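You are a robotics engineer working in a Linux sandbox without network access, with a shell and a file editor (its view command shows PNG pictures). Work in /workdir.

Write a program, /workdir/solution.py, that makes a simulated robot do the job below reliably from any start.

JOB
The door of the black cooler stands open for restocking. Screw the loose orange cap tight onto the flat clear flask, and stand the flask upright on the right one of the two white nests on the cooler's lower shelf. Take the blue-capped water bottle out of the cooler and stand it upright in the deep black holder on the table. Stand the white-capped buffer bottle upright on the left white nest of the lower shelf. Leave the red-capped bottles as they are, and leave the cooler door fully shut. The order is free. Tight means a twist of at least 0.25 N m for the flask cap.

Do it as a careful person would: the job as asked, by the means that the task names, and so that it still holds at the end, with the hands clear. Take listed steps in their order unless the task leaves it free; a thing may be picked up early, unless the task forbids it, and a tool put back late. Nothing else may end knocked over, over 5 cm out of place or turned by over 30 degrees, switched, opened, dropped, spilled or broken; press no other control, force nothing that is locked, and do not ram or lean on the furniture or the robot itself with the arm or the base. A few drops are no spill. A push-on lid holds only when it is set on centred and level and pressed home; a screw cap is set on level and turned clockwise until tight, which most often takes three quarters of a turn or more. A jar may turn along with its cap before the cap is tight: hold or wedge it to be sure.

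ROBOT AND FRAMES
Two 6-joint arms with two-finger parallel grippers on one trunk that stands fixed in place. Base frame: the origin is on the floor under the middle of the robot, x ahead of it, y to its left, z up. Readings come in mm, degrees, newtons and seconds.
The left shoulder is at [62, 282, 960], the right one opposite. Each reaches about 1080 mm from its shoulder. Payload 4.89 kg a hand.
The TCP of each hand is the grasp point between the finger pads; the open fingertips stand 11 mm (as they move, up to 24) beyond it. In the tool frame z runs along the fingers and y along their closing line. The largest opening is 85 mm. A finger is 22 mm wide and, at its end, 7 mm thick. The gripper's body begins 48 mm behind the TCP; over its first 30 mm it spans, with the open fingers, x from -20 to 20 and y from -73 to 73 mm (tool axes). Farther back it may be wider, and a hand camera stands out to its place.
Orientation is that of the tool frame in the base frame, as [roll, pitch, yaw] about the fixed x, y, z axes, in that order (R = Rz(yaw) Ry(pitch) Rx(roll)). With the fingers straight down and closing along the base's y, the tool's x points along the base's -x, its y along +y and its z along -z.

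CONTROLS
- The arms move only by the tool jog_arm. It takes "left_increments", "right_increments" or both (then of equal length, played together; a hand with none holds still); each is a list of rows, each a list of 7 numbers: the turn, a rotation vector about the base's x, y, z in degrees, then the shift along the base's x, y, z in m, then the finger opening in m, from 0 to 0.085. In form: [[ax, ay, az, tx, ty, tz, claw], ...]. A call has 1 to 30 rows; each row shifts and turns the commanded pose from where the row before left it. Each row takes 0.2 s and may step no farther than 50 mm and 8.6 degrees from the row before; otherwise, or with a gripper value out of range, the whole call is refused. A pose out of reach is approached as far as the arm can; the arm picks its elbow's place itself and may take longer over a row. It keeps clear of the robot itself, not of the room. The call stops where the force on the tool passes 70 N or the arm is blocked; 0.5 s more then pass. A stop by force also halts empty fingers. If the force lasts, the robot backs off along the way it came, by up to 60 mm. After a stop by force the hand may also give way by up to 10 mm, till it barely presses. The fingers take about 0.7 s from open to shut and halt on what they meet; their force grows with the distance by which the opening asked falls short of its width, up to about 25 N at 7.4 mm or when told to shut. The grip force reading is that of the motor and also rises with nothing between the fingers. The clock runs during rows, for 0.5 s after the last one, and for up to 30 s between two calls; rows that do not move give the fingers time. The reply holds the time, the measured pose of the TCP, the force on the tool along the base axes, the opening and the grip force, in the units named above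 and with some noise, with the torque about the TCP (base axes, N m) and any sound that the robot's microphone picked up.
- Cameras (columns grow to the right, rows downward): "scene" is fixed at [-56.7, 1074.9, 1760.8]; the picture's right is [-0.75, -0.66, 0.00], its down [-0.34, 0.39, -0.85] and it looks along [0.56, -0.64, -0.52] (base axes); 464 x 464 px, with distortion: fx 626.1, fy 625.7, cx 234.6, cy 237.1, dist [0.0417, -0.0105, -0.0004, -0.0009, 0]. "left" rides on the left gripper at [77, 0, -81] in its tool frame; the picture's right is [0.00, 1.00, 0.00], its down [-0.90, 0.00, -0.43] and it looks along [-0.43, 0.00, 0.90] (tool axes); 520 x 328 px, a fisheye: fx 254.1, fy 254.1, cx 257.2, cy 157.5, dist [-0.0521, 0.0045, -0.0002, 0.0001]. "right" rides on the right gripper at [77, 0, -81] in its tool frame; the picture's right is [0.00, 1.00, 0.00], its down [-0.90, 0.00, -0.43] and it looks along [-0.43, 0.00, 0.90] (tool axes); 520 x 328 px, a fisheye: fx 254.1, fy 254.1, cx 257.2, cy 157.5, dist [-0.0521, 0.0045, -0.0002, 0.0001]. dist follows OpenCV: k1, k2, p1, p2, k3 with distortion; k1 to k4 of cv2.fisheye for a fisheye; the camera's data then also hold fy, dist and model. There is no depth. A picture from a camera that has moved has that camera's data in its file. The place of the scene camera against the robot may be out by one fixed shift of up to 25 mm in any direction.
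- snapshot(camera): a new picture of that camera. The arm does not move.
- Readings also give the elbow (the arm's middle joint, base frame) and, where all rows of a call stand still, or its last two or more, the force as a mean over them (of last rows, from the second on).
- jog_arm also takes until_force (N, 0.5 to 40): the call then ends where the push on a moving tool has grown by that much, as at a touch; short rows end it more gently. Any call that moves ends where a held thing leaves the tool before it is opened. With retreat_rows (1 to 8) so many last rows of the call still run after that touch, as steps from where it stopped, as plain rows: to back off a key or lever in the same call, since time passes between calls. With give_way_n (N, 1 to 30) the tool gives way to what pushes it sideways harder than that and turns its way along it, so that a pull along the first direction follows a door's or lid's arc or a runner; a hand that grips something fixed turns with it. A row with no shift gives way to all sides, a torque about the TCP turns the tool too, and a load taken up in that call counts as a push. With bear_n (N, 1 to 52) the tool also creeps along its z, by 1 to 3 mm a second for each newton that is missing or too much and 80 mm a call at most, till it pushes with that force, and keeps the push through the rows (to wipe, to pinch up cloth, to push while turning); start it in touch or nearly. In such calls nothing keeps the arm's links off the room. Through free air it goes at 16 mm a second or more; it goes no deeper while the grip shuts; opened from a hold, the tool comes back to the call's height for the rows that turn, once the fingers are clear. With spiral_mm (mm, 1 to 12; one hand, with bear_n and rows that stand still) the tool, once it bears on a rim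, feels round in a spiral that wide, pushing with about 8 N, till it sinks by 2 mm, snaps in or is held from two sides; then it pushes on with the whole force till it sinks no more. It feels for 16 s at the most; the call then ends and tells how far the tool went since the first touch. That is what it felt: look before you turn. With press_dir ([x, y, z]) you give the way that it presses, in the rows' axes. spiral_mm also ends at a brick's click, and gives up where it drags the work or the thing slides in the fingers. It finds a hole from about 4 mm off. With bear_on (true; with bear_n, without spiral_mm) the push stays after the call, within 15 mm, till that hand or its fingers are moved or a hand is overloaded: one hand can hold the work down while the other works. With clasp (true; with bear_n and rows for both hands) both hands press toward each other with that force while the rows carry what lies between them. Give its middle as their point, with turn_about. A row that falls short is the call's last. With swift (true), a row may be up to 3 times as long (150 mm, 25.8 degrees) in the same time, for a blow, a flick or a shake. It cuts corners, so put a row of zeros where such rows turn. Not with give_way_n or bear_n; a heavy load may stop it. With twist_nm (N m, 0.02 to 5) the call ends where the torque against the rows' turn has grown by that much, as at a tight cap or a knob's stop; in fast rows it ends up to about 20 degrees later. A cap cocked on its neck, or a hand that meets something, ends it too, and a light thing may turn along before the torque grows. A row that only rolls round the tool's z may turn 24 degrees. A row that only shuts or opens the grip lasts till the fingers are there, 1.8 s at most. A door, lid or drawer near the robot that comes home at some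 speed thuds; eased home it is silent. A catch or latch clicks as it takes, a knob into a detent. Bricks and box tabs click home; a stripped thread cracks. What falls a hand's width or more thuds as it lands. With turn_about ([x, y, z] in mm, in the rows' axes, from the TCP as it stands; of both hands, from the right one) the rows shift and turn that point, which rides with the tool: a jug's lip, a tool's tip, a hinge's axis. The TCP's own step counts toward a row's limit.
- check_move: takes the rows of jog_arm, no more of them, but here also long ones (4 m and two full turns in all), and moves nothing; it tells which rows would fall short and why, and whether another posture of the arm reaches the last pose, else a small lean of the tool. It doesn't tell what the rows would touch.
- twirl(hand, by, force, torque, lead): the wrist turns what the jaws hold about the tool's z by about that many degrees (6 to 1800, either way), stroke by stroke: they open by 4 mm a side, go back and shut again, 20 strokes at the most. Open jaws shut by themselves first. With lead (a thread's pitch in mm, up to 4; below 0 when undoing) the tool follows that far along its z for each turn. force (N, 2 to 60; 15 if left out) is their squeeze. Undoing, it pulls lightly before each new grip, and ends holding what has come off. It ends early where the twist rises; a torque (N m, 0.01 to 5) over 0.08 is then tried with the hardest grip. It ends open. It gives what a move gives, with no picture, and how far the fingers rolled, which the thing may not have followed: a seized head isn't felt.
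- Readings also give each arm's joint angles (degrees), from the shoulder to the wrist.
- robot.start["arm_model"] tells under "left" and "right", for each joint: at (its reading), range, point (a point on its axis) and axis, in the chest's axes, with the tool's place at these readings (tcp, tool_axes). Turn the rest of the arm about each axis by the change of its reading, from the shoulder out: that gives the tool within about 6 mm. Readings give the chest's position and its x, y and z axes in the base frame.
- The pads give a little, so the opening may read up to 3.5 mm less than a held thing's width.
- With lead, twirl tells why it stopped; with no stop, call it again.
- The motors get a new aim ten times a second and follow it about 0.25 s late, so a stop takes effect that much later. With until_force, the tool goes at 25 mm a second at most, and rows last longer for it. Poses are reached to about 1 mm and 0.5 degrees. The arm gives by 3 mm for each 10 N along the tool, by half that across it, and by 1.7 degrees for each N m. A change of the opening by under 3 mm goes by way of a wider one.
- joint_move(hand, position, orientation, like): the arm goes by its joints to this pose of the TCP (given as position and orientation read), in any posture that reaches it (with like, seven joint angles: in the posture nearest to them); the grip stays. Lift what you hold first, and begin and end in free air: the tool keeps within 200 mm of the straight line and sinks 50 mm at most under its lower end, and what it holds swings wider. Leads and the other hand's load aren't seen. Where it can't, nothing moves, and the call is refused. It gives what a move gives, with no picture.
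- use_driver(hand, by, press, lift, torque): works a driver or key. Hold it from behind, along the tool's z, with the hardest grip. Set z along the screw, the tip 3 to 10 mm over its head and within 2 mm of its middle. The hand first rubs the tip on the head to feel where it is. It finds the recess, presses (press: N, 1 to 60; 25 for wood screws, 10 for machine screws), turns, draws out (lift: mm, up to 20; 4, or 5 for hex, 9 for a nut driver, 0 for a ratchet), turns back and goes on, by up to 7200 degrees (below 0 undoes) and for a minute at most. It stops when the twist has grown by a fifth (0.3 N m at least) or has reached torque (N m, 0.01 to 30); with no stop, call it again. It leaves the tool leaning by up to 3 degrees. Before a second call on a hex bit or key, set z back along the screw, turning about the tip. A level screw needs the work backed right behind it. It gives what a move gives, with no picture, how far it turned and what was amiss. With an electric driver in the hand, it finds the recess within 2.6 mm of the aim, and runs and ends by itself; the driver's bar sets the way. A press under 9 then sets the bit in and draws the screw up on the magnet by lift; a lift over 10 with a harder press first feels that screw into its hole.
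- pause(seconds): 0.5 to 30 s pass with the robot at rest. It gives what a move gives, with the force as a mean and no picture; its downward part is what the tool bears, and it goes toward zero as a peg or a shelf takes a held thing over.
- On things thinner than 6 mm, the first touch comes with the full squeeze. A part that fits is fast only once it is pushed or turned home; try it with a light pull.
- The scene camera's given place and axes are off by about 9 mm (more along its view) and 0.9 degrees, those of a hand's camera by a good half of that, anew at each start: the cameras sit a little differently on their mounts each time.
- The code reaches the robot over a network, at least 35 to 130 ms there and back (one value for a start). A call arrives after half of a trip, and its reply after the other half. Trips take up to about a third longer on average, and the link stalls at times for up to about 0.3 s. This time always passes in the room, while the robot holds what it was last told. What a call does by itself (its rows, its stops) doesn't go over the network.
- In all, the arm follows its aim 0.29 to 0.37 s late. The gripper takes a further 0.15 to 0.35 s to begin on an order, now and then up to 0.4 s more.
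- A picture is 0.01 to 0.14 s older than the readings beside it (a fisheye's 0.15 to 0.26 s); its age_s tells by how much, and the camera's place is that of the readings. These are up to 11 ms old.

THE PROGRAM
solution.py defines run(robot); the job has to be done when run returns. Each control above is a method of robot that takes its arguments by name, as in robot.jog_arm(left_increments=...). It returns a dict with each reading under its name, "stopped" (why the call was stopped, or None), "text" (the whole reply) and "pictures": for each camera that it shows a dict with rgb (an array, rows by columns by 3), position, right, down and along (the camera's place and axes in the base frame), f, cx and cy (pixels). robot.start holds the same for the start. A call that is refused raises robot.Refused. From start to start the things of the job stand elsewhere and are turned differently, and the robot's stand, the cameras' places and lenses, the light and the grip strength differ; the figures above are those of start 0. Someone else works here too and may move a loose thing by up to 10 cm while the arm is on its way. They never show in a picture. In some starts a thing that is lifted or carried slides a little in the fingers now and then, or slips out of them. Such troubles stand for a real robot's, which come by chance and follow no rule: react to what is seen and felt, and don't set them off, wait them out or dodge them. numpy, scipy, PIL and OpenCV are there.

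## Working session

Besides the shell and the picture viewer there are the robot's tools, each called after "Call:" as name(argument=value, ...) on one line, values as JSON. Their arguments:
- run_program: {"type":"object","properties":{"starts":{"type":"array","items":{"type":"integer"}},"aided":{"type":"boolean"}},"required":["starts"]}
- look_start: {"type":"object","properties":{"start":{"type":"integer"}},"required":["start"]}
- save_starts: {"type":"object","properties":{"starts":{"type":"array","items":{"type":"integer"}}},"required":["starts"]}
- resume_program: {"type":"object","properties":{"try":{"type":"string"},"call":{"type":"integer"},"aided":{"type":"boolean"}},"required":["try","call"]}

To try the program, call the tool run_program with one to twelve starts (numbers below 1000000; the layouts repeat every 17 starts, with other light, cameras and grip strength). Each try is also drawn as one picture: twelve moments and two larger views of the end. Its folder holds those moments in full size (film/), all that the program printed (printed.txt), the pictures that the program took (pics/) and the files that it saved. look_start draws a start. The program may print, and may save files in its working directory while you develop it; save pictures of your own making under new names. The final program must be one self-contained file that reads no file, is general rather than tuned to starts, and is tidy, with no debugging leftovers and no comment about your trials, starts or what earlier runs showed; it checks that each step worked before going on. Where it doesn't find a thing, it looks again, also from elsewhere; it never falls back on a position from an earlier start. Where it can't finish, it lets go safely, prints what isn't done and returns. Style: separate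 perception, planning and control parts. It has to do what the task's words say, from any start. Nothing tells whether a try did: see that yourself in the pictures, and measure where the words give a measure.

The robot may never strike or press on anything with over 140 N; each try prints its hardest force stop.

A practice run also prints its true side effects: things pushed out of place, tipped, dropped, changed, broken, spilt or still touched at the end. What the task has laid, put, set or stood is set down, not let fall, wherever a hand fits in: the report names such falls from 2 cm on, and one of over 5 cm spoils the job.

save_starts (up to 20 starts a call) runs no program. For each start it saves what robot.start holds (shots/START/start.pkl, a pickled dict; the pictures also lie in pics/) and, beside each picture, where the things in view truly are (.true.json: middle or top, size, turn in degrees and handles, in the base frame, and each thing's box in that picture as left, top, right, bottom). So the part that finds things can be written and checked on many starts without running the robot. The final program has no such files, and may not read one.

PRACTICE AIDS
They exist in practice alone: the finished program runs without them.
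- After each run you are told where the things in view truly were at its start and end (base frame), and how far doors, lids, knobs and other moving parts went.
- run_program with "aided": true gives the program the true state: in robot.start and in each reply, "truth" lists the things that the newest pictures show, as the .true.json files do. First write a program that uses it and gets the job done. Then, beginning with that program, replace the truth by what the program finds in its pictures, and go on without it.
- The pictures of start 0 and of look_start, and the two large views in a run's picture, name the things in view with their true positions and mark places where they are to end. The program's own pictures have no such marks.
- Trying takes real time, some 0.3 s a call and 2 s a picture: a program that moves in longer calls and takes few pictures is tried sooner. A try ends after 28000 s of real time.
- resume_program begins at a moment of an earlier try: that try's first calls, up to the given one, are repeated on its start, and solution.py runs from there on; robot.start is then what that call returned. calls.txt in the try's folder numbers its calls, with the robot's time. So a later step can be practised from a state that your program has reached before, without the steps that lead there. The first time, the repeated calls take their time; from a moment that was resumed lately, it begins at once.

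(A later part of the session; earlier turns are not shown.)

```bash
cd /workdir; cat src/p1_perception.py
```

```text
# ======================================================================================
# Perception
# ======================================================================================

# Picture channels. An outline is expected to be higher inside than outside in its channel.
LIGHT, SLATE, ORANGE, BLUE = range(4)
CLEAR_EDGE = np.array([2.0, 4.0, 4.0, 4.0])
EDGE_BLEED = 0.3  # pixels by which blur widens an outline

Part = namedtuple("Part", "vertices channel")
Edges = namedtuple("Edges", "points tangents channels")
Freedom = namedtuple("Freedom", "axis pivot spread")
Match = namedtuple("Match", "pose quality")
Load = namedtuple("Load", "thing in_hand width")


def round_part(channel, *rings):
    """A convex solid of revolution from (radius, height) rings."""
    angles = np.linspace(0, 2 * np.pi, 48, endpoint=False)
    return Part(np.array([(r * np.cos(a), r * np.sin(a), z) for r, z in rings for a in angles]),
                channel)


def block_part(channel, *levels, corner=1.0, middle=(0, 0, 0)):
    """A convex solid from (length, width, height) rectangles with rounded corners."""
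    angles = np.radians([quarter + a for quarter in (0, 90, 180, 270) for a in (1, 30, 60, 89)])
    around = np.column_stack([np.cos(angles), np.sin(angles)])
    rings = []
    for length, width, z in levels:
        radius = min(corner, width / 2)
        ring = np.sign(around) * (length / 2 - radius, width / 2 - radius) + radius * around
        rings.append(np.column_stack([ring, np.full(len(ring), z)]))
    return Part(np.vstack(rings) + middle, channel)


# A shape is a tuple of convex parts, origin under its middle; earlier parts hide later ones.
LOOSE_CAP = (round_part(ORANGE, (14.3, 0.3), (14.7, 15.2), (13.4, 17)),)
UPTURNED_CAP = (round_part(ORANGE, (13.4, 0), (14.7, 1.8), (14.3, 16.7)),)
ROLLED_CAP = (Part(Pose((-8.5, 0, 14.6), turn(EY, 90)).outward(LOOSE_CAP[0].vertices), ORANGE),)
COLLAR = (round_part(ORANGE, (14.3, 136.8), (14.4, 138.6)),)
SEATED_TOP = (round_part(ORANGE, (13.9, 136.5), (14.5, 147), (14.4, 160.3), (13.7, 161.8)),)
SCREWED_TOP = (round_part(ORANGE, (13.9, 136.5), (14.5, 144), (14.4, 157.1), (13.7, 158.6)),)
FLASK_BODY = block_part(LIGHT, (81.2, 37.8, 0.7), (81.4, 38.8, 91.6), (25, 10.5, 131), corner=9.0)
BOTTLE_CAP_RINGS = ((20.1, 159.1), (20.2, 177), (19.2, 178.5))
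BLUE_TOP = (round_part(BLUE, (19.7, 153.5), *BOTTLE_CAP_RINGS),)
WHITE_TOP = (round_part(LIGHT, *BOTTLE_CAP_RINGS),)
BOTTLE_BODY = round_part(LIGHT, (34.2, 0), (36.6, 4), (36.6, 121), (17.5, 152.6))
HOLDER = (block_part(SLATE, (139.2, 97, 1), (140.2, 95.5, 31.4)),)
NESTS = tuple(block_part(LIGHT, (140.8, 97.2, -5.2), (139.2, 98.7, -1.4), middle=nest - LEFT_NEST)
              for nest in (LEFT_NEST, RIGHT_NEST))
DOOR_RAIL = (block_part(SLATE, (520, 42, 820), (520, 42, 872), middle=(310, -13, 0)),)


def outline(shape, eye, count=40):
    """Points along the silhouettes of a shape as seen from an eye in the shape's frame."""
    found, nearer = [], []
    for part in shape:
        along = unit(part.vertices.mean(0) - eye)
        right = unit(np.cross(along, EX if abs(along[0]) < 0.7 else EY))
        basis = np.column_stack([right, np.cross(along, right), along])

        def flatten(points, basis=basis):
            local = (points - eye) @ basis
            return (1000 * local[:, :2] / np.maximum(local[:, 2:], 1.0)).astype(np.float32)

        flat = flatten(part.vertices)
        order = cv2.convexHull(flat, returnPoints=False)[:, 0]
        ring = part.vertices[np.append(order, order[0])]
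        spans = np.linalg.norm(np.diff(flat[np.append(order, order[0])], axis=0), axis=1)
        marks = np.append(0, np.cumsum(spans))
        stops = (np.arange(count) + 0.5) * marks[-1] / count
        side = np.searchsorted(marks, stops) - 1
        steps = ring[side + 1] - ring[side]
        points = ring[side] + steps * ((stops - marks[side]) / spans[side])[:, None]
        shown = np.ones(count, bool)
        for cover, cover_flatten in nearer:
            shown &= [cv2.pointPolygonTest(cover, tuple(map(float, p)), True) < -8
                      for p in cover_flatten(points)]
        nearer.append((flat[order], flatten))
        found.append((points[shown], unit(steps[shown]), np.full(shown.sum(), part.channel)))
    return Edges(*map(np.concatenate, zip(*found)))


class Mount:
    """The correction from a hand camera's stated place to its true one."""

    def __init__(self):
        self.error = np.zeros(6)

    @property
    def pose(self):
        return Pose(self.error[:3], Rotation.from_rotvec(self.error[3:], degrees=True).as_matrix())


class View:
    """One fisheye picture with the pose of the hand that took it."""

    def __init__(self, picture, hand, opening, mount):
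        self.rgb = np.asarray(picture["rgb"], np.float32)
        self.stated = Pose(picture["position"],
                           np.column_stack([picture[key] for key in ("right", "down", "along")]))
        self.focal = np.array([picture["f"], picture["fy"]])
        self.centre = np.array([picture["cx"], picture["cy"]])
        self.distortion = np.array(picture["dist"][:4])
        self.hand, self.opening, self.mount = hand, opening, mount
        self._slopes = {}

    @property
    def camera(self):
        return self.stated @ self.mount.pose

    def _stretch(self, angle):
        square = angle * angle
        k1, k2, k3, k4 = self.distortion
        return 1 + square * (k1 + square * (k2 + square * (k3 + square * k4)))

    def project(self, points):
        local = self.camera.inward(points)
        radius = np.hypot(local[..., 0], local[..., 1]) + 1e-9
        angle = np.minimum(np.arctan2(radius, local[..., 2]), 1.6)
        scale = angle * self._stretch(angle) / radius
        return local[..., :2] * scale[..., None] * self.focal + self.centre

    @cached_property
    def channels(self):
        light = 60 * np.log(self.rgb.mean(2) + 15)
        blueness = 180 * np.log((self.rgb[..., 2] + 15) / (self.rgb[..., 0] + 15))
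        slate = cv2.GaussianBlur(blueness - 0.4 * light, (0, 0), 0.8)
        red, green, blue = np.moveaxis(25 * np.sqrt(self.rgb + 5), -1, 0)
        orange = np.minimum(red - green, np.maximum(3 * (green - blue), 0) + 10)
        return np.stack([light, slate, orange, blue - red])

    def slopes(self, blur):
        """Channel gradients, as rise per blur width: [channel, row, column, direction]."""
        if blur not in self._slopes:
            smooth = [cv2.GaussianBlur(c, (0, 0), blur) for c in self.channels]
            self._slopes[blur] = np.stack([np.stack(np.gradient(c)[::-1], -1) for c in smooth]) * max(blur, 1)
        return self._slopes[blur]

    @cached_property
    def lens_area(self):
        rows, columns = np.indices(self.rgb.shape[:2])
        inside = np.hypot(columns - self.centre[0], rows - self.centre[1]) < self.rgb.shape[1] / 2 - 8
        inside[:3], inside[-3:], inside[:, :3], inside[:, -3:] = False, False, False, False
        return inside

    @cached_property
    def free_area(self):
        """The part of the picture that the gripper does not cover."""
        tip, gap = fingertip_reach(self.opening), self.opening / 2
        blocks = [((12, gap - 1, gap + 10, tip + 1), (12, gap - 1, gap + 18, tip - 40)),
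                  ((19, gap - 2, gap + 22, tip - 42), (20, 0, 62, -72))]
        solids = [self.hand.outward([(sign * x, side * y, z) for x, inner, outer, z in block
                                     for sign in (-1, 1) for y in (inner, outer)])
                  for side in (-1, 1) for block in blocks]
        return self.lens_area & ~self._covered(solids)

    def _covered(self, solids):
        mask = np.zeros(self.rgb.shape[:2], np.uint8)
        for corners in solids:
            if self.camera.inward(corners)[:, 2].min() > 0:
                cv2.fillConvexPoly(mask, cv2.convexHull(self.project(corners).astype(np.int32)), 1)
        return cv2.dilate(mask, np.ones((5, 5), np.uint8)).astype(bool)

    def behind(self, covers):
        """The same view without the parts that some (shape, pose) covers hide."""
        view = copy(self)
        view.free_area = self.free_area & ~self._covered(
            [pose.outward(part.vertices) for shape, pose in covers for part in shape])
        return view

    def cells(self, pixels, in_hand=False):
        """Rows and columns of pixels, and which of them can be seen."""
        height, width = self.rgb.shape[:2]
        rows = np.clip(np.rint(pixels[..., 1]), 0, height - 1).astype(int)
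        columns = np.clip(np.rint(pixels[..., 0]), 0, width - 1).astype(int)
        return rows, columns, (self.lens_area if in_hand else self.free_area)[rows, columns]

    def trace(self, shape, pose):
        """A shape's outline in the base frame, with its pixels, inward normals and channels."""
        edges = outline(shape, pose.inward(self.camera.position))
        points = pose.outward(edges.points)
        pixels = self.project(points)
        run = unit(self.project(pose.outward(edges.points + 0.1 * edges.tangents)) - pixels)
        return points, pixels, np.column_stack([-run[:, 1], run[:, 0]]), edges.channels


def edge_offsets(view, shape, pose, reach, in_hand=False):
    """Where the picture's edges lie relative to a shape's outline.

    Returns the outline points, the pixels that each moves along its normal per mm, the
    offsets in pixels and the strengths of the edges (0 to 1, NaN where hidden).
    """
    points, pixels, normals, channels = view.trace(shape, pose)
    steps = np.arange(-reach - 0.5, reach + 0.51, 0.25)
    line = (pixels[:, None] + steps[:, None] * normals[:, None]).astype(np.float32)
    rise = np.zeros(line.shape[:2])
    for channel in np.unique(channels):
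        rows = channels == channel
        slope = cv2.remap(view.slopes(0.7)[channel], line[rows, :, 0], line[rows, :, 1], cv2.INTER_CUBIC)
        rise[rows] = (slope * normals[rows, None]).sum(-1) / CLEAR_EDGE[channel]
    before, middle, after = rise[:, :-4], rise[:, 2:-2], rise[:, 4:]
    peaks = np.where((middle >= rise[:, 1:-3]) & (middle >= rise[:, 3:-1]) & (middle > 0), middle, 0)
    best = (np.sqrt(peaks) * np.exp(-0.5 * (steps[2:-2] / reach) ** 2)).argmax(1)
    pick = np.arange(len(best)), best
    curve = np.minimum(before[pick] - 2 * middle[pick] + after[pick], -1e-6)
    between = np.clip(0.25 * (before[pick] - after[pick]) / curve, -0.25, 0.25)
    offsets = steps[2:-2][best] + between + EDGE_BLEED
    strengths = np.where(view.cells(pixels, in_hand)[2], np.tanh(peaks[pick]) ** 2, np.nan)
    rates = np.column_stack([((view.project(points + 0.1 * e) - pixels) * normals).sum(1) / 0.1
                             for e in np.eye(3)])
    return points, rates, offsets, strengths


def quality(views, shape, pose, in_hand=False):
    """The share of a shape's outline that lies on edges in the pictures."""
    hits, seen, total = 0.0, 0, 0
    for view in views:
        _, _, offsets, strengths = edge_offsets(view, shape, pose, 2.0, in_hand)
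        hits += np.nansum(strengths * np.exp(-0.5 * (offsets / 1.2) ** 2))
        seen, total = seen + np.isfinite(strengths).sum(), max(total, len(offsets))
    return hits / max(seen, 0.6 * total)


def standing(pose, oblong=False):
    """The ways in which a thing can move on a level surface."""
    shifts = [Freedom(EX, None, 30.0), Freedom(EY, None, 30.0)]
    return shifts + [Freedom(EZ, pose.position, 20.0)] * oblong


def _motion_rates(points, rates, freedoms):
    return np.column_stack([rates @ axis if pivot is None else
                            (rates * np.cross(np.radians(axis), points - pivot)).sum(1)
                            for axis, pivot, _ in freedoms])


def adjust(targets, reaches=(5, 3, 2, 1.5), calibrate=False, in_hand=False):
    """Fits (views, shape, pose, freedoms) targets to their pictures and returns the poses.

    With calibrate, the camera mount is fitted along with them.
    """
    poses = [target[2] for target in targets]
    starts = np.cumsum([6] + [len(target[3]) for target in targets])
    mount = targets[0][0][0].mount
    mount_spread = [6.0] * 3 + [0.7] * 3 if calibrate else [1e-4] * 6
    stiffness = 1 / np.square(mount_spread + [f.spread for target in targets for f in target[3]])
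    moved = np.zeros(starts[-1])
    moved[:6] = mount.error * calibrate
    for reach in reaches:
        blocks = []
        for (views, shape, _, freedoms), pose, start in zip(targets, poses, starts):
            for view in views:
                points, rates, offsets, strengths = edge_offsets(view, shape, pose, reach, in_hand)
                camera = view.camera
                mount_freedoms = [Freedom(axis, pivot, 0) for pivot in (None, camera.position)
                                  for axis in camera.axes.T]
                rows = np.zeros((len(points), starts[-1]))
                rows[:, :6] = -_motion_rates(points, rates, mount_freedoms)
                rows[:, start:start + len(freedoms)] = _motion_rates(points, rates, freedoms)
                blocks.append((rows, offsets, np.nan_to_num(strengths)))
        rows, offsets, strengths = map(np.concatenate, zip(*blocks))
        step = np.zeros(starts[-1])
        for tolerance in (reach, reach / 2, reach / 3):
            weights = strengths / (1 + ((offsets - rows @ step) / tolerance) ** 2) ** 2
            step = np.linalg.solve(rows.T @ (rows * weights[:, None]) + np.diag(stiffness),
                                   rows.T @ (weights * offsets) - stiffness * moved)
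        moved += step
        if calibrate:
            mount.error = moved[:6].copy()
        for index, (target, start) in enumerate(zip(targets, starts)):
            for (axis, pivot, _), amount in zip(target[3], step[start:]):
                pose = poses[index]
                poses[index] = pose.shifted(amount * axis) if pivot is None else pose.turned(axis, amount, pivot)
    return poses


def scan(views, shape, pose, shifts, step, in_hand=False):
    """Scores a shape at a pose moved by each of many shifts, which lie a step apart."""
    hits, seen, total = np.zeros(len(shifts)), np.zeros(len(shifts)), 0
    for view in views:
        points, _, normals, channels = view.trace(shape, pose)
        spacing = step * view.focal[0] / np.linalg.norm(points - view.camera.position, axis=1).min()
        slopes = view.slopes(1.5 if spacing < 4 else 2.5 if spacing < 7 else 4.0)
        rows, columns, shown = view.cells(view.project(points + shifts[:, None]), in_hand)
        rise = (slopes[channels, rows, columns] * normals).sum(-1) / CLEAR_EDGE[channels]
        hits += (np.tanh(np.maximum(rise, 0) / 1.5) * shown).sum(1)
        seen, total = seen + shown.sum(1), total + len(points)
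    return hits / np.maximum(seen, 0.6 * total)


def grid(first, second, radius, step):
    ticks = np.arange(-radius, radius + 0.1, step)
    return np.array([a * first + b * second for a in ticks for b in ticks])


def search(views, shape, guesses, radius=24.0, oblong=False, keep=4):
    """The best match of a standing thing within a radius of any of the guessed poses."""
    shifts = grid(EX, EY, radius, 4.0)
    ranked = []
    for guess in guesses:
        scores = scan(views, shape, guess, shifts, 4.0)
        ranked.append(Match(guess.shifted(shifts[scores.argmax()]), scores.max()))
    matches = []
    for pose, _ in sorted(ranked, key=lambda match: -match.quality)[:keep]:
        pose, = adjust([(views, shape, pose, standing(pose, oblong))])
        matches.append(Match(pose, quality(views, shape, pose)))
    return max(matches, key=lambda match: match.quality)


def tiles(frame, x_range, y_range, z, yaws=(0,)):
    """Guesses that cover an area of a level surface."""
    return [frame @ upright((x, y, z), yaw) for yaw in yaws
            for x in np.arange(x_range[0] + 24, x_range[1] + 24, 48)
            for y in np.arange(y_range[0] + 24, y_range[1] + 24, 48)]


def share_in_view(view, shape, pose):
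    return view.cells(view.trace(shape, pose)[1])[2].mean()


def is_hollow(views, pose):
    """Whether a cap shows its dark inside within a brighter rim."""
    def redness(radius):
        ring = pose.outward(round_part(ORANGE, (radius, CAP_HEIGHT)).vertices)
        return np.median([view.rgb[(*view.cells(view.project(ring))[:2], 0)] for view in views])

    return redness(5.0) < 0.85 * redness(12.5)


class Thing:
    """A loose thing: its coloured top, its body, its solid blocks and its last seen pose."""

    def __init__(self, name, top, body, blocks, grip_width=None, oblong=False):
        self.name, self.top, self.body, self.blocks = name, top, body, blocks
        self.grip_width, self.oblong = grip_width, oblong
        self.pose = None

    @property
    def shape(self):
        return self.top + self.body

    def lies_like(self, earlier):
        return (self.pose is not None and self.top is earlier.top and self.pose.distance(earlier.pose) < 6
                and abs(wrap(self.pose.yaw - earlier.pose.yaw, 180)) * self.oblong < 5)


class Scene:
    """What is known of the room; kept up to date from the left hand's pictures."""

    def __init__(self):
        bottle = [(74, 74, 140, 37), (42, 42, BOTTLE_HEIGHT, 21)]
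        self.cap = Thing("orange cap", LOOSE_CAP, (), [(29, 29, CAP_HEIGHT, 14.5)], 28.3)
        self.flask = Thing("flask", COLLAR, (FLASK_BODY,),
                           [(82, 39, 105, 9), (52, 29, 125, 9), (29, 29, 160, 14.5)], 38.7, oblong=True)
        self.water = Thing("water bottle", BLUE_TOP, (BOTTLE_BODY,), bottle, 72.5)
        self.buffer = Thing("buffer bottle", WHITE_TOP, (BOTTLE_BODY,), bottle, 72.5)
        self.holder = Thing("black holder", (), HOLDER, [(140, 98, 42, 1)], oblong=True)
        self.things = [self.cap, self.flask, self.water, self.buffer, self.holder]
        self.bench = None
        self.door_angle = None

    def in_cooler(self, position):
        x, y, _ = self.bench.inward(position)
        return x > 690 and y < 210

    def seat(self, thing):
        """Where a thing is to stand in the end."""
        if thing is self.water:
            return self.holder.pose.shifted(HOLDER_FLOOR * EZ)
        return self.bench @ Pose(RIGHT_NEST if thing is self.flask else LEFT_NEST)

    def is_seated(self, thing):
        return thing.pose is not None and thing.pose.distance(self.seat(thing)) < 13

    def find_bench(self, views):
        """Finds the furniture from the two nests of the lower shelf."""
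        guesses = tiles(Pose((0, 0, 0)), (680, 920), (-120, 170), NEST_Z, (0, -5, 5))
        pose, match = search(views, NESTS, guesses, oblong=True)
        if match > 0.45:
            self.bench = pose @ Pose(-LEFT_NEST)
        return match > 0.45

    def door(self, angle):
        """The door's frame: x runs from the hinge to the free edge, y points outward."""
        return self.bench @ upright(DOOR_HINGE, 90 + angle)

    def find_door(self, views):
        angles = np.arange(0.0, 121.0)
        scores = [scan(views, DOOR_RAIL, self.door(a), np.zeros((1, 3)), 8.0)[0] for a in angles]
        if max(scores) > 0.22:
            self.door_angle = angles[np.argmax(scores)]
        return max(scores) > 0.22

    def calibrate(self, cooler_views, table_views):
        """Finds the things on the table and fits the camera mount to all that was seen."""
        cap = search(table_views, LOOSE_CAP, self.table_tiles()).pose
        adjust([(table_views, LOOSE_CAP, cap, standing(cap))], (16, 12, 8, 5, 3, 2), calibrate=True)
        things = [thing for thing in (self.cap, self.flask, self.buffer, self.holder)
                  if self.find(thing, table_views, self.table_tiles())]
        if len(things) < 3:
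            table_views[0].mount.error = np.zeros(6)
            return False
        nests = search(cooler_views, NESTS, [self.bench @ Pose(LEFT_NEST)], oblong=True).pose
        targets = [(table_views, t.shape, t.pose, standing(t.pose, t.oblong)) for t in things]
        *poses, nests = adjust(targets + [(cooler_views, NESTS, nests, standing(nests, True))],
                               (4, 3, 2, 1.5, 1.5), calibrate=True)
        for thing, pose in zip(things, poses):
            thing.pose = pose
        self.bench = nests @ Pose(-LEFT_NEST)
        return True

    def table_tiles(self):
        return tiles(self.bench, (600, 1030), (240, 720), TABLE_Z)

    def cooler_tiles(self):
        return [guess for z in (NEST_Z, SHELF_Z) for guess in tiles(self.bench, (735, 925), (-220, 120), z)]

    def _uncovered(self, thing, view):
        """A view without the parts where other things stand before a thing."""
        if thing.pose is None:
            return view
        eye = view.camera.position[:2]
        reach = np.inf if thing is self.holder else np.linalg.norm(thing.pose.position[:2] - eye)
        return view.behind([(other.shape, other.pose) for other in self.things
                            if other not in (thing, self.holder) and other.pose is not None
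                            and np.linalg.norm(other.pose.position[:2] - eye) < reach])

    def find(self, thing, views, guesses, radius=24.0):
        """Looks for a thing near the guessed poses and notes where it stands."""
        if thing is self.holder:
            return self._find_holder([self._uncovered(thing, view) for view in views], guesses, radius)
        if thing is self.cap:
            return self._find_cap(views, guesses, radius)
        match = search(views, thing.shape if thing is self.buffer else thing.top, guesses, radius)
        if thing.oblong and match.quality >= 0.6:
            turned = [upright(match.pose.position, yaw) for yaw in range(0, 180, 6)]
            as_guessed = search(views, thing.shape, [match.pose], 0.0, oblong=True)
            match = search(views, thing.shape, turned, 0.0, oblong=True)
            if len(guesses) == 1 and as_guessed.quality > max(match.quality - 0.12, 0.6):
                match = as_guessed
        if match.quality >= 0.6:
            thing.pose = match.pose
        return match.quality >= 0.6

    def _find_cap(self, views, guesses, radius):
        """Also notes how the cap lies: upright, upturned or rolled on its side."""
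        if self.flask.pose is not None:
            views = [view.behind([(COLLAR, self.flask.pose)]) for view in views]
        match = search(views, LOOSE_CAP, guesses, radius)
        top = UPTURNED_CAP if is_hollow(views, match.pose) else LOOSE_CAP
        if match.quality < 0.85:
            turned = [upright(guess.position, yaw) for guess in guesses for yaw in range(0, 180, 30)]
            rolled = search(views, ROLLED_CAP, turned, radius, oblong=True)
            if rolled.quality > match.quality + 0.08:
                top, match = ROLLED_CAP, rolled
        if match.quality >= 0.6:
            self.cap.top, self.cap.oblong, self.cap.pose = top, top is ROLLED_CAP, match.pose
        return match.quality >= 0.6

    def _find_holder(self, views, guesses, radius):
        yaw = (self.holder.pose or self.bench).yaw
        near = len(guesses) == 1
        for turns in ([0],) if near else ([0], range(-80, 91, 10)):
            turned = [upright(guess.position, yaw + angle) for guess in guesses for angle in turns]
            match = search(views, HOLDER, turned, radius, oblong=True)
            if match.quality >= (0.4 if near else 0.52):
                self.holder.pose = match.pose
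                return True
        return False

    def confirm(self, thing, view):
        """Whether a thing still stands where it was last seen; refines its pose if so."""
        return thing.pose is not None and self.find(thing, [view], [thing.pose], 8.0)

    def _faces_cooler(self, view):
        ahead = view.hand.outward((0, 0, 260))
        return self.in_cooler(ahead) and ahead[2] > SHELF_Z - 80

    def track(self, thing, view):
        """Finds a thing at its last place or anywhere on the surface that the view faces."""
        return self.confirm(thing, view) or self.find(
            thing, [view], self.cooler_tiles() if self._faces_cooler(view) else self.table_tiles())

    def should_show(self, thing, view):
        view = self._uncovered(thing, view)
        return all(share_in_view(view, shape, thing.pose) > share
                   for shape, share in ((thing.shape, 0.7), (thing.top, 0.85)) if shape)

    def watch(self, view, besides=None):
        """Follows the bystanders that should be in a picture; tells whether one was moved."""
        moved = False
        for thing in self.things:
            last = thing.pose
            if thing is besides or last is None or self.in_cooler(last.position) != self._faces_cooler(view):
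                continue
            if not self.should_show(thing, view) or thing is self.holder and self.is_seated(self.water):
                continue
            if not self.confirm(thing, view):
                self.find(thing, [view], tiles(last, (-120, 120), (-120, 120), 0))
            if thing.pose.distance(last) > 3 + 0.035 * last.distance(view.camera):
                moved = True
            else:
                thing.pose = last
        return moved


def measure_in_hand(view, load):
    """The load as its coloured top shows it: the same unless it has slid, None if it is not seen.

    A thing slides along its axis; held from the side, it also swivels between the finger pads.
    """
    hand, top = view.hand, load.thing.top
    expected, middle = hand @ load.in_hand, top[0].vertices.mean(0)
    closing, along = hand.axes[:, 1], expected.axes[:, 2]
    across = unit(np.cross(closing, along))
    from_side = abs(along @ hand.axes[:, 2]) < 0.7
    shifts = np.vstack([grid(along, across * from_side, 12.0, 2.0) + aside * closing for aside in (-1.5, 0, 1.5)])
    freedoms = [Freedom(along, None, 10.0), Freedom(closing, None, 1.0), Freedom(across, None, 6.0)]
    room = max((expected.outward(middle) - hand.position) @ along + 30, 20)

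    def with_top_moved(shift):
        swivel = np.degrees(np.arctan2(shift @ across, middle[2] - BALANCE_HEIGHT)) if from_side else 0.0
        return expected.turned(closing, swivel, expected.outward(middle)).shifted(shift)

    def top_shift(pose):
        return pose.outward(middle) - expected.outward(middle)

    matches = []
    for slide in np.arange(0, room, 14):
        for sway in (0, -16, 16, -32, 32)[:5 if from_side else 1]:
            pose = with_top_moved(sway * across - slide * along)
            pose = pose.shifted(shifts[scan([view], top, pose, shifts, 2.0, in_hand=True).argmax()])
            for reaches in ((8, 5, 3), (4, 3, 2, 1.5)):
                pose, = adjust([([view], top, with_top_moved(top_shift(pose)), freedoms[:2 + from_side])],
                               reaches, in_hand=True)
            matches.append(Match(pose, quality([view], top, pose, in_hand=True)))
        if max(match.quality for match in matches) > 0.8:
            break
    pose, match = max(matches, key=lambda match: match.quality)
    slide = hand.axes.T @ top_shift(pose)
    if match < (0.55 if from_side else 0.45):
        return None
    if np.hypot(slide[0], slide[2]) < (5.5 if from_side else 3.0):
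        return load
    return load._replace(in_hand=(hand.inverse() @ pose).shifted(-slide[1] * EY))


def measure_hanging(view, load):
    """The flask that hangs by its cap, as its body shows it; None if that is not seen."""
    pose, body = view.hand @ load.in_hand, load.thing.body
    axis, pivot = pose.axes[:, 2], pose.outward((0, 0, FLASK_HEIGHT))
    turned = [pose.turned(axis, angle, pivot) for angle in range(-90, 90, 3)]
    pose = max(turned, key=lambda guess: scan([view], body, guess, np.zeros((1, 3)), 4.0)[0])
    freedoms = [Freedom(axis, pivot, 20.0), Freedom(view.hand.axes[:, 1], pivot, 1.0),
                Freedom(view.hand.axes[:, 0], pivot, 1.0)]
    pose, = adjust([([view], body, pose, freedoms)], (8, 5, 3, 2, 1.5))
    return load._replace(in_hand=view.hand.inverse() @ pose) if quality([view], body, pose) > 0.45 else None
```

```bash
cd /workdir; cat src/p3_control.py; cat dev/trace.py; cat dev/lg.sh; cat dev/ed.py
```

```text
# ======================================================================================
# Control
# ======================================================================================

STILL = (np.zeros(3), np.zeros(3))
BRISK_STEP, GENTLE_STEP = 49.0, 12.0  # mm for each row


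class Slipped(Unfinished):
    """The held thing has left the fingers, or sits in them so badly that it must be taken anew."""


class Link:
    """The connection to the robot, with its latest readings."""

    def __init__(self, robot):
        self.robot, self.readings = robot, dict(robot.start)

    def call(self, control, **arguments):
        try:
            reply = getattr(self.robot, control)(**arguments)
        except self.robot.Refused as refusal:
            raise Unfinished(f"{control} was refused: {refusal}") from refusal
        self.readings.update(reply)
        return reply


class Arm:
    """One arm; every move is checked for its arrival and for its load."""

    def __init__(self, link, hand):
        self.link, self.hand = link, hand
        self.mount = Mount()
        self.asked_opening = min(self.opening, OPEN)
        self.load = None

    def _reading(self, name):
        return np.array(self.link.readings[f"{self.hand}_{name}"], float)

    @property
    def pose(self):
        axes = Rotation.from_euler("xyz", self._reading("orientation"), degrees=True).as_matrix()
        return Pose(self._reading("position"), axes)

    @property
    def joints(self):
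        return self._reading("joint angles")

    @property
    def opening(self):
        return float(self._reading("width"))

    @property
    def flipped(self):
        return self.joints[5] < 0

    @property
    def twist(self):
        """The torque that resists a clockwise turn, in N m."""
        return self._reading("ft_torque")[2]

    def _jog(self, rows, **guards):
        """Plays rows of (rotation, shift); tells whether a guard ended them."""
        increments = [[*map(float, rotation), *map(float, np.divide(shift, 1000)), self.asked_opening / 1000]
                      for rotation, shift in rows]
        stopped = self.link.call("jog_arm", **{f"{self.hand}_increments": increments}, **guards)["stopped"] or ""
        if self.load and ("left the tool" in stopped or abs(self.opening - self.load.width) > 3.5):
            name = self.load.thing.name
            self.load = self.load._replace(width=self.opening) if self.opening > 8 else None
            raise Slipped(f"the {name} slipped in the fingers")
        if stopped and not (guards and "asked" in stopped):
            raise Unfinished(f"the {self.hand} arm was stopped ({stopped})")
        return bool(stopped)

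    def _follow(self, poses, step, swing, settle, **guards):
        path = straight_path([self.pose, *poses], step, swing)
        rows = [(rotation_between(a.axes, b.axes), b.position - a.position) for a, b in zip(path, path[1:])]
        rows += [STILL] * settle
        return any(self._jog(rows[start:start + 30], **guards) for start in range(0, len(rows), 30))

    def _is_at(self, pose, distance, angle):
        here = self.pose
        return here.distance(pose) < distance and np.linalg.norm(rotation_between(here.axes, pose.axes)) < angle

    def move(self, *poses, step=40.0, swing=8.0):
        """Goes along straight lines through the poses."""
        if not all(self._is_at(pose, 2, 1) for pose in poses):
            self._follow(poses, step, swing, settle=2)
        if not self._is_at(poses[-1], 3, 2) and self._is_at(poses[-1], 15, 8):
            self._follow(poses[-1:], step, swing, settle=2)
        if not self._is_at(poses[-1], 6, 4):
            raise Unfinished(f"the {self.hand} arm fell short of its aim")

    def swing(self, *targets, step=BRISK_STEP):
        """Goes along straight lines in joint space through poses or joint angles."""
        joint_sets = [solve_arm(self.hand, t, self.flipped) if isinstance(t, Pose) else t for t in targets]
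        if any(joints is None for joints in joint_sets):
            raise Unfinished(f"a pose is out of the {self.hand} arm's reach")
        self.move(*joint_path(self.hand, [self.joints, *joint_sets]), step=step, swing=8.5)

    def repose(self, joints):
        """Goes to joint angles in any posture."""
        pose = arm_frames(self.hand, joints)[0]
        orientation = Rotation.from_matrix(pose.axes).as_euler("xyz", degrees=True)
        self.link.call("joint_move", hand=self.hand, position=pose.position.tolist(),
                       orientation=orientation.tolist(), like=[float(angle) for angle in joints])
        if np.abs(self.joints - joints).max() > 6:
            raise Unfinished(f"the {self.hand} arm did not take the posture asked")

    def touch(self, *poses, force, step=3.0):
        """Creeps through the poses; tells whether it met something."""
        met = self._follow(poses, step, 3.0, settle=0, until_force=force)
        if not met and not self._is_at(poses[-1], 2.5, 2):
            met = self._follow(poses[-1:], step, 3.0, settle=2, until_force=force)
        return met

    def screw(self, angle, rate, **guards):
        """Turns clockwise about the vertical; tells whether a guard ended the turn."""
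        rows = [(-rate * EZ, np.zeros(3))] * round(angle / rate)
        return self._jog(rows + [STILL] * 2, **guards)

    def grip(self, opening):
        """Opens or shuts the fingers and returns the width between them."""
        if opening > 0:
            self.load = None
        if opening != self.asked_opening:
            self.asked_opening = opening
            self._jog([STILL] * 3)
        return self.opening

    def look(self):
        picture = self.link.call("snapshot", camera=self.hand)["pictures"][self.hand]
        return View(picture, self.pose, self.opening, self.mount)




# ---------------- development trace (not part of the final program) ----------------
import os, pickle, sys, time, traceback
TEST = {}
np.set_printoptions(precision=1, suppress=True, linewidth=200)
NAMES = {"orange cap": "flask cap", "flask": "culture flask", "water bottle": "sterile water bottle",
         "buffer bottle": "buffer bottle", "black holder": "deep plate holder seat"}
DEV = dict(n=0, truth={}, seen={}, views=[], job=None, log=None, t=0)
def log(*a):
    DEV["log"].write(f"[{DEV['n']} {DEV['t']:.0f}s] " + " ".join(str(x) for x in a) + "\n"); DEV["log"].flush()
def say(*a):
    log(*a); print(f"[{DEV['n']}]", *a)
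def true_pose(name):
    t = DEV["truth"].get(NAMES[name])
    if not t: return None
    if "top" in t: return upright(np.array(t["top"]) - [0, 0, 6], t["yaw"] + 90)
    return upright((*t["centre"][:2], t["foot_top_z"][0]), t["yaw"])
_call = Link.call
def call(self, control, **k):
    DEV["n"] += 1
    try: r = _call(self, control, **k)
    except Unfinished as e: say("REFUSED", e); raise
    DEV["t"] = r.get("t", DEV["t"])
    job = DEV["job"]
    who = [f.name for f in traceback.extract_stack() if f.name in vars(Job)][-1:]
    h = "right" if "right_increments" in k else "left"
    log(control, *who, {a: b for a, b in k.items() if "increments" not in a and a not in ("like", "position", "orientation")}, h[0], r.get(h + "_position"), "w", r.get(h + "_width"),
        "F", r.get(h + "_ft_force"), "T", r.get(h + "_ft_torque"), "q6", r.get(h + "_joint angles", [0])[-1], (r["stopped"] or "")[:90], *[l for l in r["text"].split("\n") if l.startswith("heard")])
    if r["stopped"] and "asked" not in r["stopped"]: say("STOP", *who, r["stopped"][:110])
    if "heard" in r["text"] and "thud" in r["text"]: say("THUD", *who)
    if control == "snapshot": DEV["picture"] = r["pictures"][k["camera"]]
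    hand = job.left.pose
    DEV["truth"] = {t["name"]: t for t in r.get("truth") or []}
    for name, tn in NAMES.items():
        t = DEV["truth"].get(tn)
        if not t: continue
        c = np.array(t.get("centre") or t.get("top")); rel = hand.inward(c); tilt = t.get("tilt", 0)
        if name in DEV["seen"]:
            c0, rel0, tilt0 = DEV["seen"][name]
            if np.abs(c - c0).max() > 3:
                if np.linalg.norm(rel) < 110 and job.left.asked_opening == 0:
                    if np.abs(rel - rel0).max() > 3.5 and np.linalg.norm(rel0) < 110: say("SLID", *who, name, np.round(rel0), "->", np.round(rel), "tilt", tilt0, "->", tilt, "z", c[2])
                elif not (name == "orange cap" and job.scene.flask.top is not COLLAR):
                    say("MOVED", *who, name, c0, "->", c, "yaw", t["yaw"], "tilt", tilt, "hand", np.round(hand.position))
        DEV["seen"][name] = (c, rel, tilt)
    return r
Link.call = call
_view = Arm.look
def view(self):
    v = _view(self); picture = DEV["picture"]
    DEV["views"].append(dict(n=DEV["n"], hand=self.hand, tcp=v.hand.position, R=v.hand.axes, w=v.opening, mount=self.mount.error.copy(), truth=list(DEV["truth"].values()),
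        load=self.load and (self.load.thing.name, self.load.in_hand.position, self.load.in_hand.axes), **{a: b for a, b in picture.items() if a != "rgb"}))
    return v
Arm.look = view
_search = search
def search(*a, **k):
    m = _search(*a, **k); DEV["q"] = round(float(m.quality), 2); return m
_find = Scene.find
def find(self, thing, views, guesses, *a):
    ok = _find(self, thing, views, guesses, *a); p = true_pose(thing.name)
    e = None if not ok or p is None else np.append(thing.pose.position - p.position, wrap(thing.pose.yaw - p.yaw, 180) * thing.oblong)
    if ok and thing is self.cap and (thing.top is not LOOSE_CAP or DEV["truth"].get("flask cap", {}).get("tilt", 0) > 5):
        t = DEV["truth"].get("flask cap", {}); e = None
        say("CAP", "rolled" if thing.top is ROLLED_CAP else "upturned" if thing.top is UPTURNED_CAP else "upright", thing.pose.position, "%.0f" % thing.pose.yaw, DEV["q"], "true", t.get("centre"), t.get("yaw"), t.get("tilt"))
    log("   find", thing.name, ok, "q", DEV["q"], "guesses", len(guesses), "err", e)
    if e is not None and np.abs(e).max() > 6: say("BADFIND", thing.name, e, DEV["q"])
    return ok
Scene.find = find
def wrap_measure(f, tag):
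    def g(v, load):
        r = f(v, load); p = true_pose(load.thing.name)
        if r is None: say(tag, "None", load.thing.name)
        else:
            w = v.hand @ r.in_hand; t = DEV["truth"].get(NAMES[load.thing.name])
            half = {"flask": 78, "orange cap": 8.5}.get(load.thing.name, 88)
            (say if r is not load and tag == "in_hand" else log)("   ", tag, load.thing.name, "change", r.in_hand.position - load.in_hand.position, "tilt %.1f" % (w.pitch + 90),
                *(["err", w.outward((0, 0, half)) - t["centre"], "true tilt", t["tilt"], "yaw err %.1f" % wrap(w.yaw - p.yaw, 180)] if p else []))
        return r
    return g
measure_in_hand = wrap_measure(measure_in_hand, "in_hand"); measure_hanging = wrap_measure(measure_hanging, "hanging")
_hook = Job._hook_cap
def hook(self, *a):
    ok = _hook(self, *a)
    (log if ok else say)("hook", ok, a[2], "z %.1f" % ((self.left.pose @ self.left.load.in_hand).position[2] - 956)); return ok
Job._hook_cap = hook
_init = Job.__init__
def init(self, robot):
    _init(self, robot); DEV["job"] = self
Job.__init__ = init
if TEST:
    import random
    _swing = Arm.swing
    def swing(self, *t, **k):
        job = DEV["job"]
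        if self.load and self.load.thing is job.scene.cap and DEV.setdefault("drops", 0) < TEST.get("drops", 0) and traceback.extract_stack()[-2].name == "_seat_cap":
            DEV["drops"] += 1; share = random.uniform(0.05, 0.8); here = self.pose
            mid = Pose(here.position + share * (t[0].position - here.position), here.axes)
            self.load = None; rows = min(max(int(mid.distance(here) / TEST["step"]), 1), 20); d = (t[0].position - here.position); d = d / np.linalg.norm(d) * TEST["step"] / 1000
            self.link.call("jog_arm", left_increments=[[0, 0, TEST.get("spin", 3), *map(float, d), 0.0]] * max(rows - 2, 1) + [[0, 0, TEST.get("spin", 3), *map(float, d), 0.045]] * 3 + [[0] * 6 + [0.045]] * 6)
            self.asked_opening = 0; raise Slipped("TEST drop")
        return _swing(self, *t, **k)
    Arm.swing = swing
    if TEST.get("force_move"):
        _should = Planner.flask_should_move
        def should(self):
            if DEV.get("forced"): return _should(self)
            DEV["forced"] = 1; return True
        Planner.flask_should_move = should
        _choose = Planner.choose
        def choose(self, what, options, *checks):
            if what == "take the flask by its neck":
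                want = DEV.setdefault("want", (random.choice(TEST["force_move"]), random.random() < 0.5))
                yaw = self.scene.flask.pose.axes[:, 0]
                options = [Option(o.plan, o.penalty + 3 * abs(90 - o.plan.pitch - want[0]) + 60 * (want[1] != (abs(o.plan.axes[:, 1] @ yaw) > .5)) - 20 * o.plan.axes[0, 2]) for o in options]
                g = _choose(self, what, options, *checks); say("NECK", want, "pitch %.0f" % g.pitch, "long" if abs(g.axes[:, 1] @ yaw) > .5 else "thin"); return g
            if what == "move the flask": options = [Option(o.plan, abs(np.linalg.norm(o.plan) - 90) / 10 + o.penalty / 5) for o in options]
            return _choose(self, what, options, *checks)
        Planner.choose = choose
    if TEST.get("force_reloc"):
        _next = Planner.next_carry
        def nxt(self, things):
            if DEV.get("reloc"): return _next(self, things)
            DEV["reloc"] = 1; thing = random.choice(things)
            c = self.choose("x", [Option(Carry(thing, s, things), p) for s, p in self._free_spots()], partial(self.room_ahead, Planner.plan_carrying))
            say("RELOC", thing.name, c.spot.position); return c
        Planner.next_carry = nxt
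    if TEST.get("corrupt"):
        _take = Job._take
        def spoil(sc, things):
            thing = random.choice([t for t in things if t.pose is not None]); pl = Planner(sc)
            for _ in range(50):
                d = random.uniform(30, 100) * turn(EZ, random.uniform(0, 360))[:, 0]; new = thing.pose.shifted(d)
                x, y, z = sc.bench.inward(new.position)
                with supposing(thing, None):
                    ok = (750 < x < 900 and -150 < y < 60) if z > 900 else (640 < x < 900 and 310 < y < 680 and pl._room_at(new) > (-25 if thing is sc.cap else 30 if thing is sc.holder else -5))
                if ok: say("CORRUPT", thing.name, d); thing.pose = new; return
        def take(self, thing, *a, **k):
            sc = self.scene
            if random.random() < TEST["corrupt"]:
                spoil(sc, [thing] * 3 + [t for t in sc.things if t is sc.cap or (t is sc.holder and not sc.is_seated(sc.water)) or (t is not sc.holder and not sc.is_seated(t))])
            return _take(self, thing, *a, **k)
        Job._take = take
    ATTEMPTS = TEST.get("attempts", ATTEMPTS)
    if TEST.get("short"):
        def stop(self): raise SystemError
        Job._lift_by_cap = stop
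_run = run
def run(robot):
    DEV["log"] = open("log.txt", "w"); t0 = time.process_time()
    try: _run(robot)
    except SystemError: print("SHORT OK")
    finally:
        pickle.dump(DEV["views"], open("views.pkl", "wb"))
        print("calls", DEV["n"], "t", DEV["t"], "cpu %.0f" % (time.process_time() - t0))
#!/bin/bash
# lg.sh run from to
awk -v a=$2 -v b=$3 '{n=substr($1,2)+0} n>=a && n<=b' /workdir/runs/$1*/log.txt | grep -v snapshot | sed 's/jog_arm //; s/stopped in row [0-9]* (.* hand): //; s/the force on the tool changed by as much[^h]*\(h[^e][^h]*\)*/TOUCH /; s/ {} / /; s/ q6 [-0-9.]*//' | cut -c1-190
def sub(f,a,b,n=1):
    f='/workdir/'+f;s=open(f).read(); assert s.count(a)>=1,(f,a); assert n==0 or s.count(a)==n,(f,a,s.count(a)); open(f,'w').write(s.replace(a,b))
def between(f,a,b,new):
    f='/workdir/'+f;s=open(f).read(); i=s.index(a); j=s.index(b,i) if b else len(s); open(f,'w').write(s[:i]+new+s[j:])
P0,P1,P2,P3,P4='src/p0_head.py','src/p1_perception.py','src/p2_planning.py','src/p3_control.py','src/p4_job.py'
```

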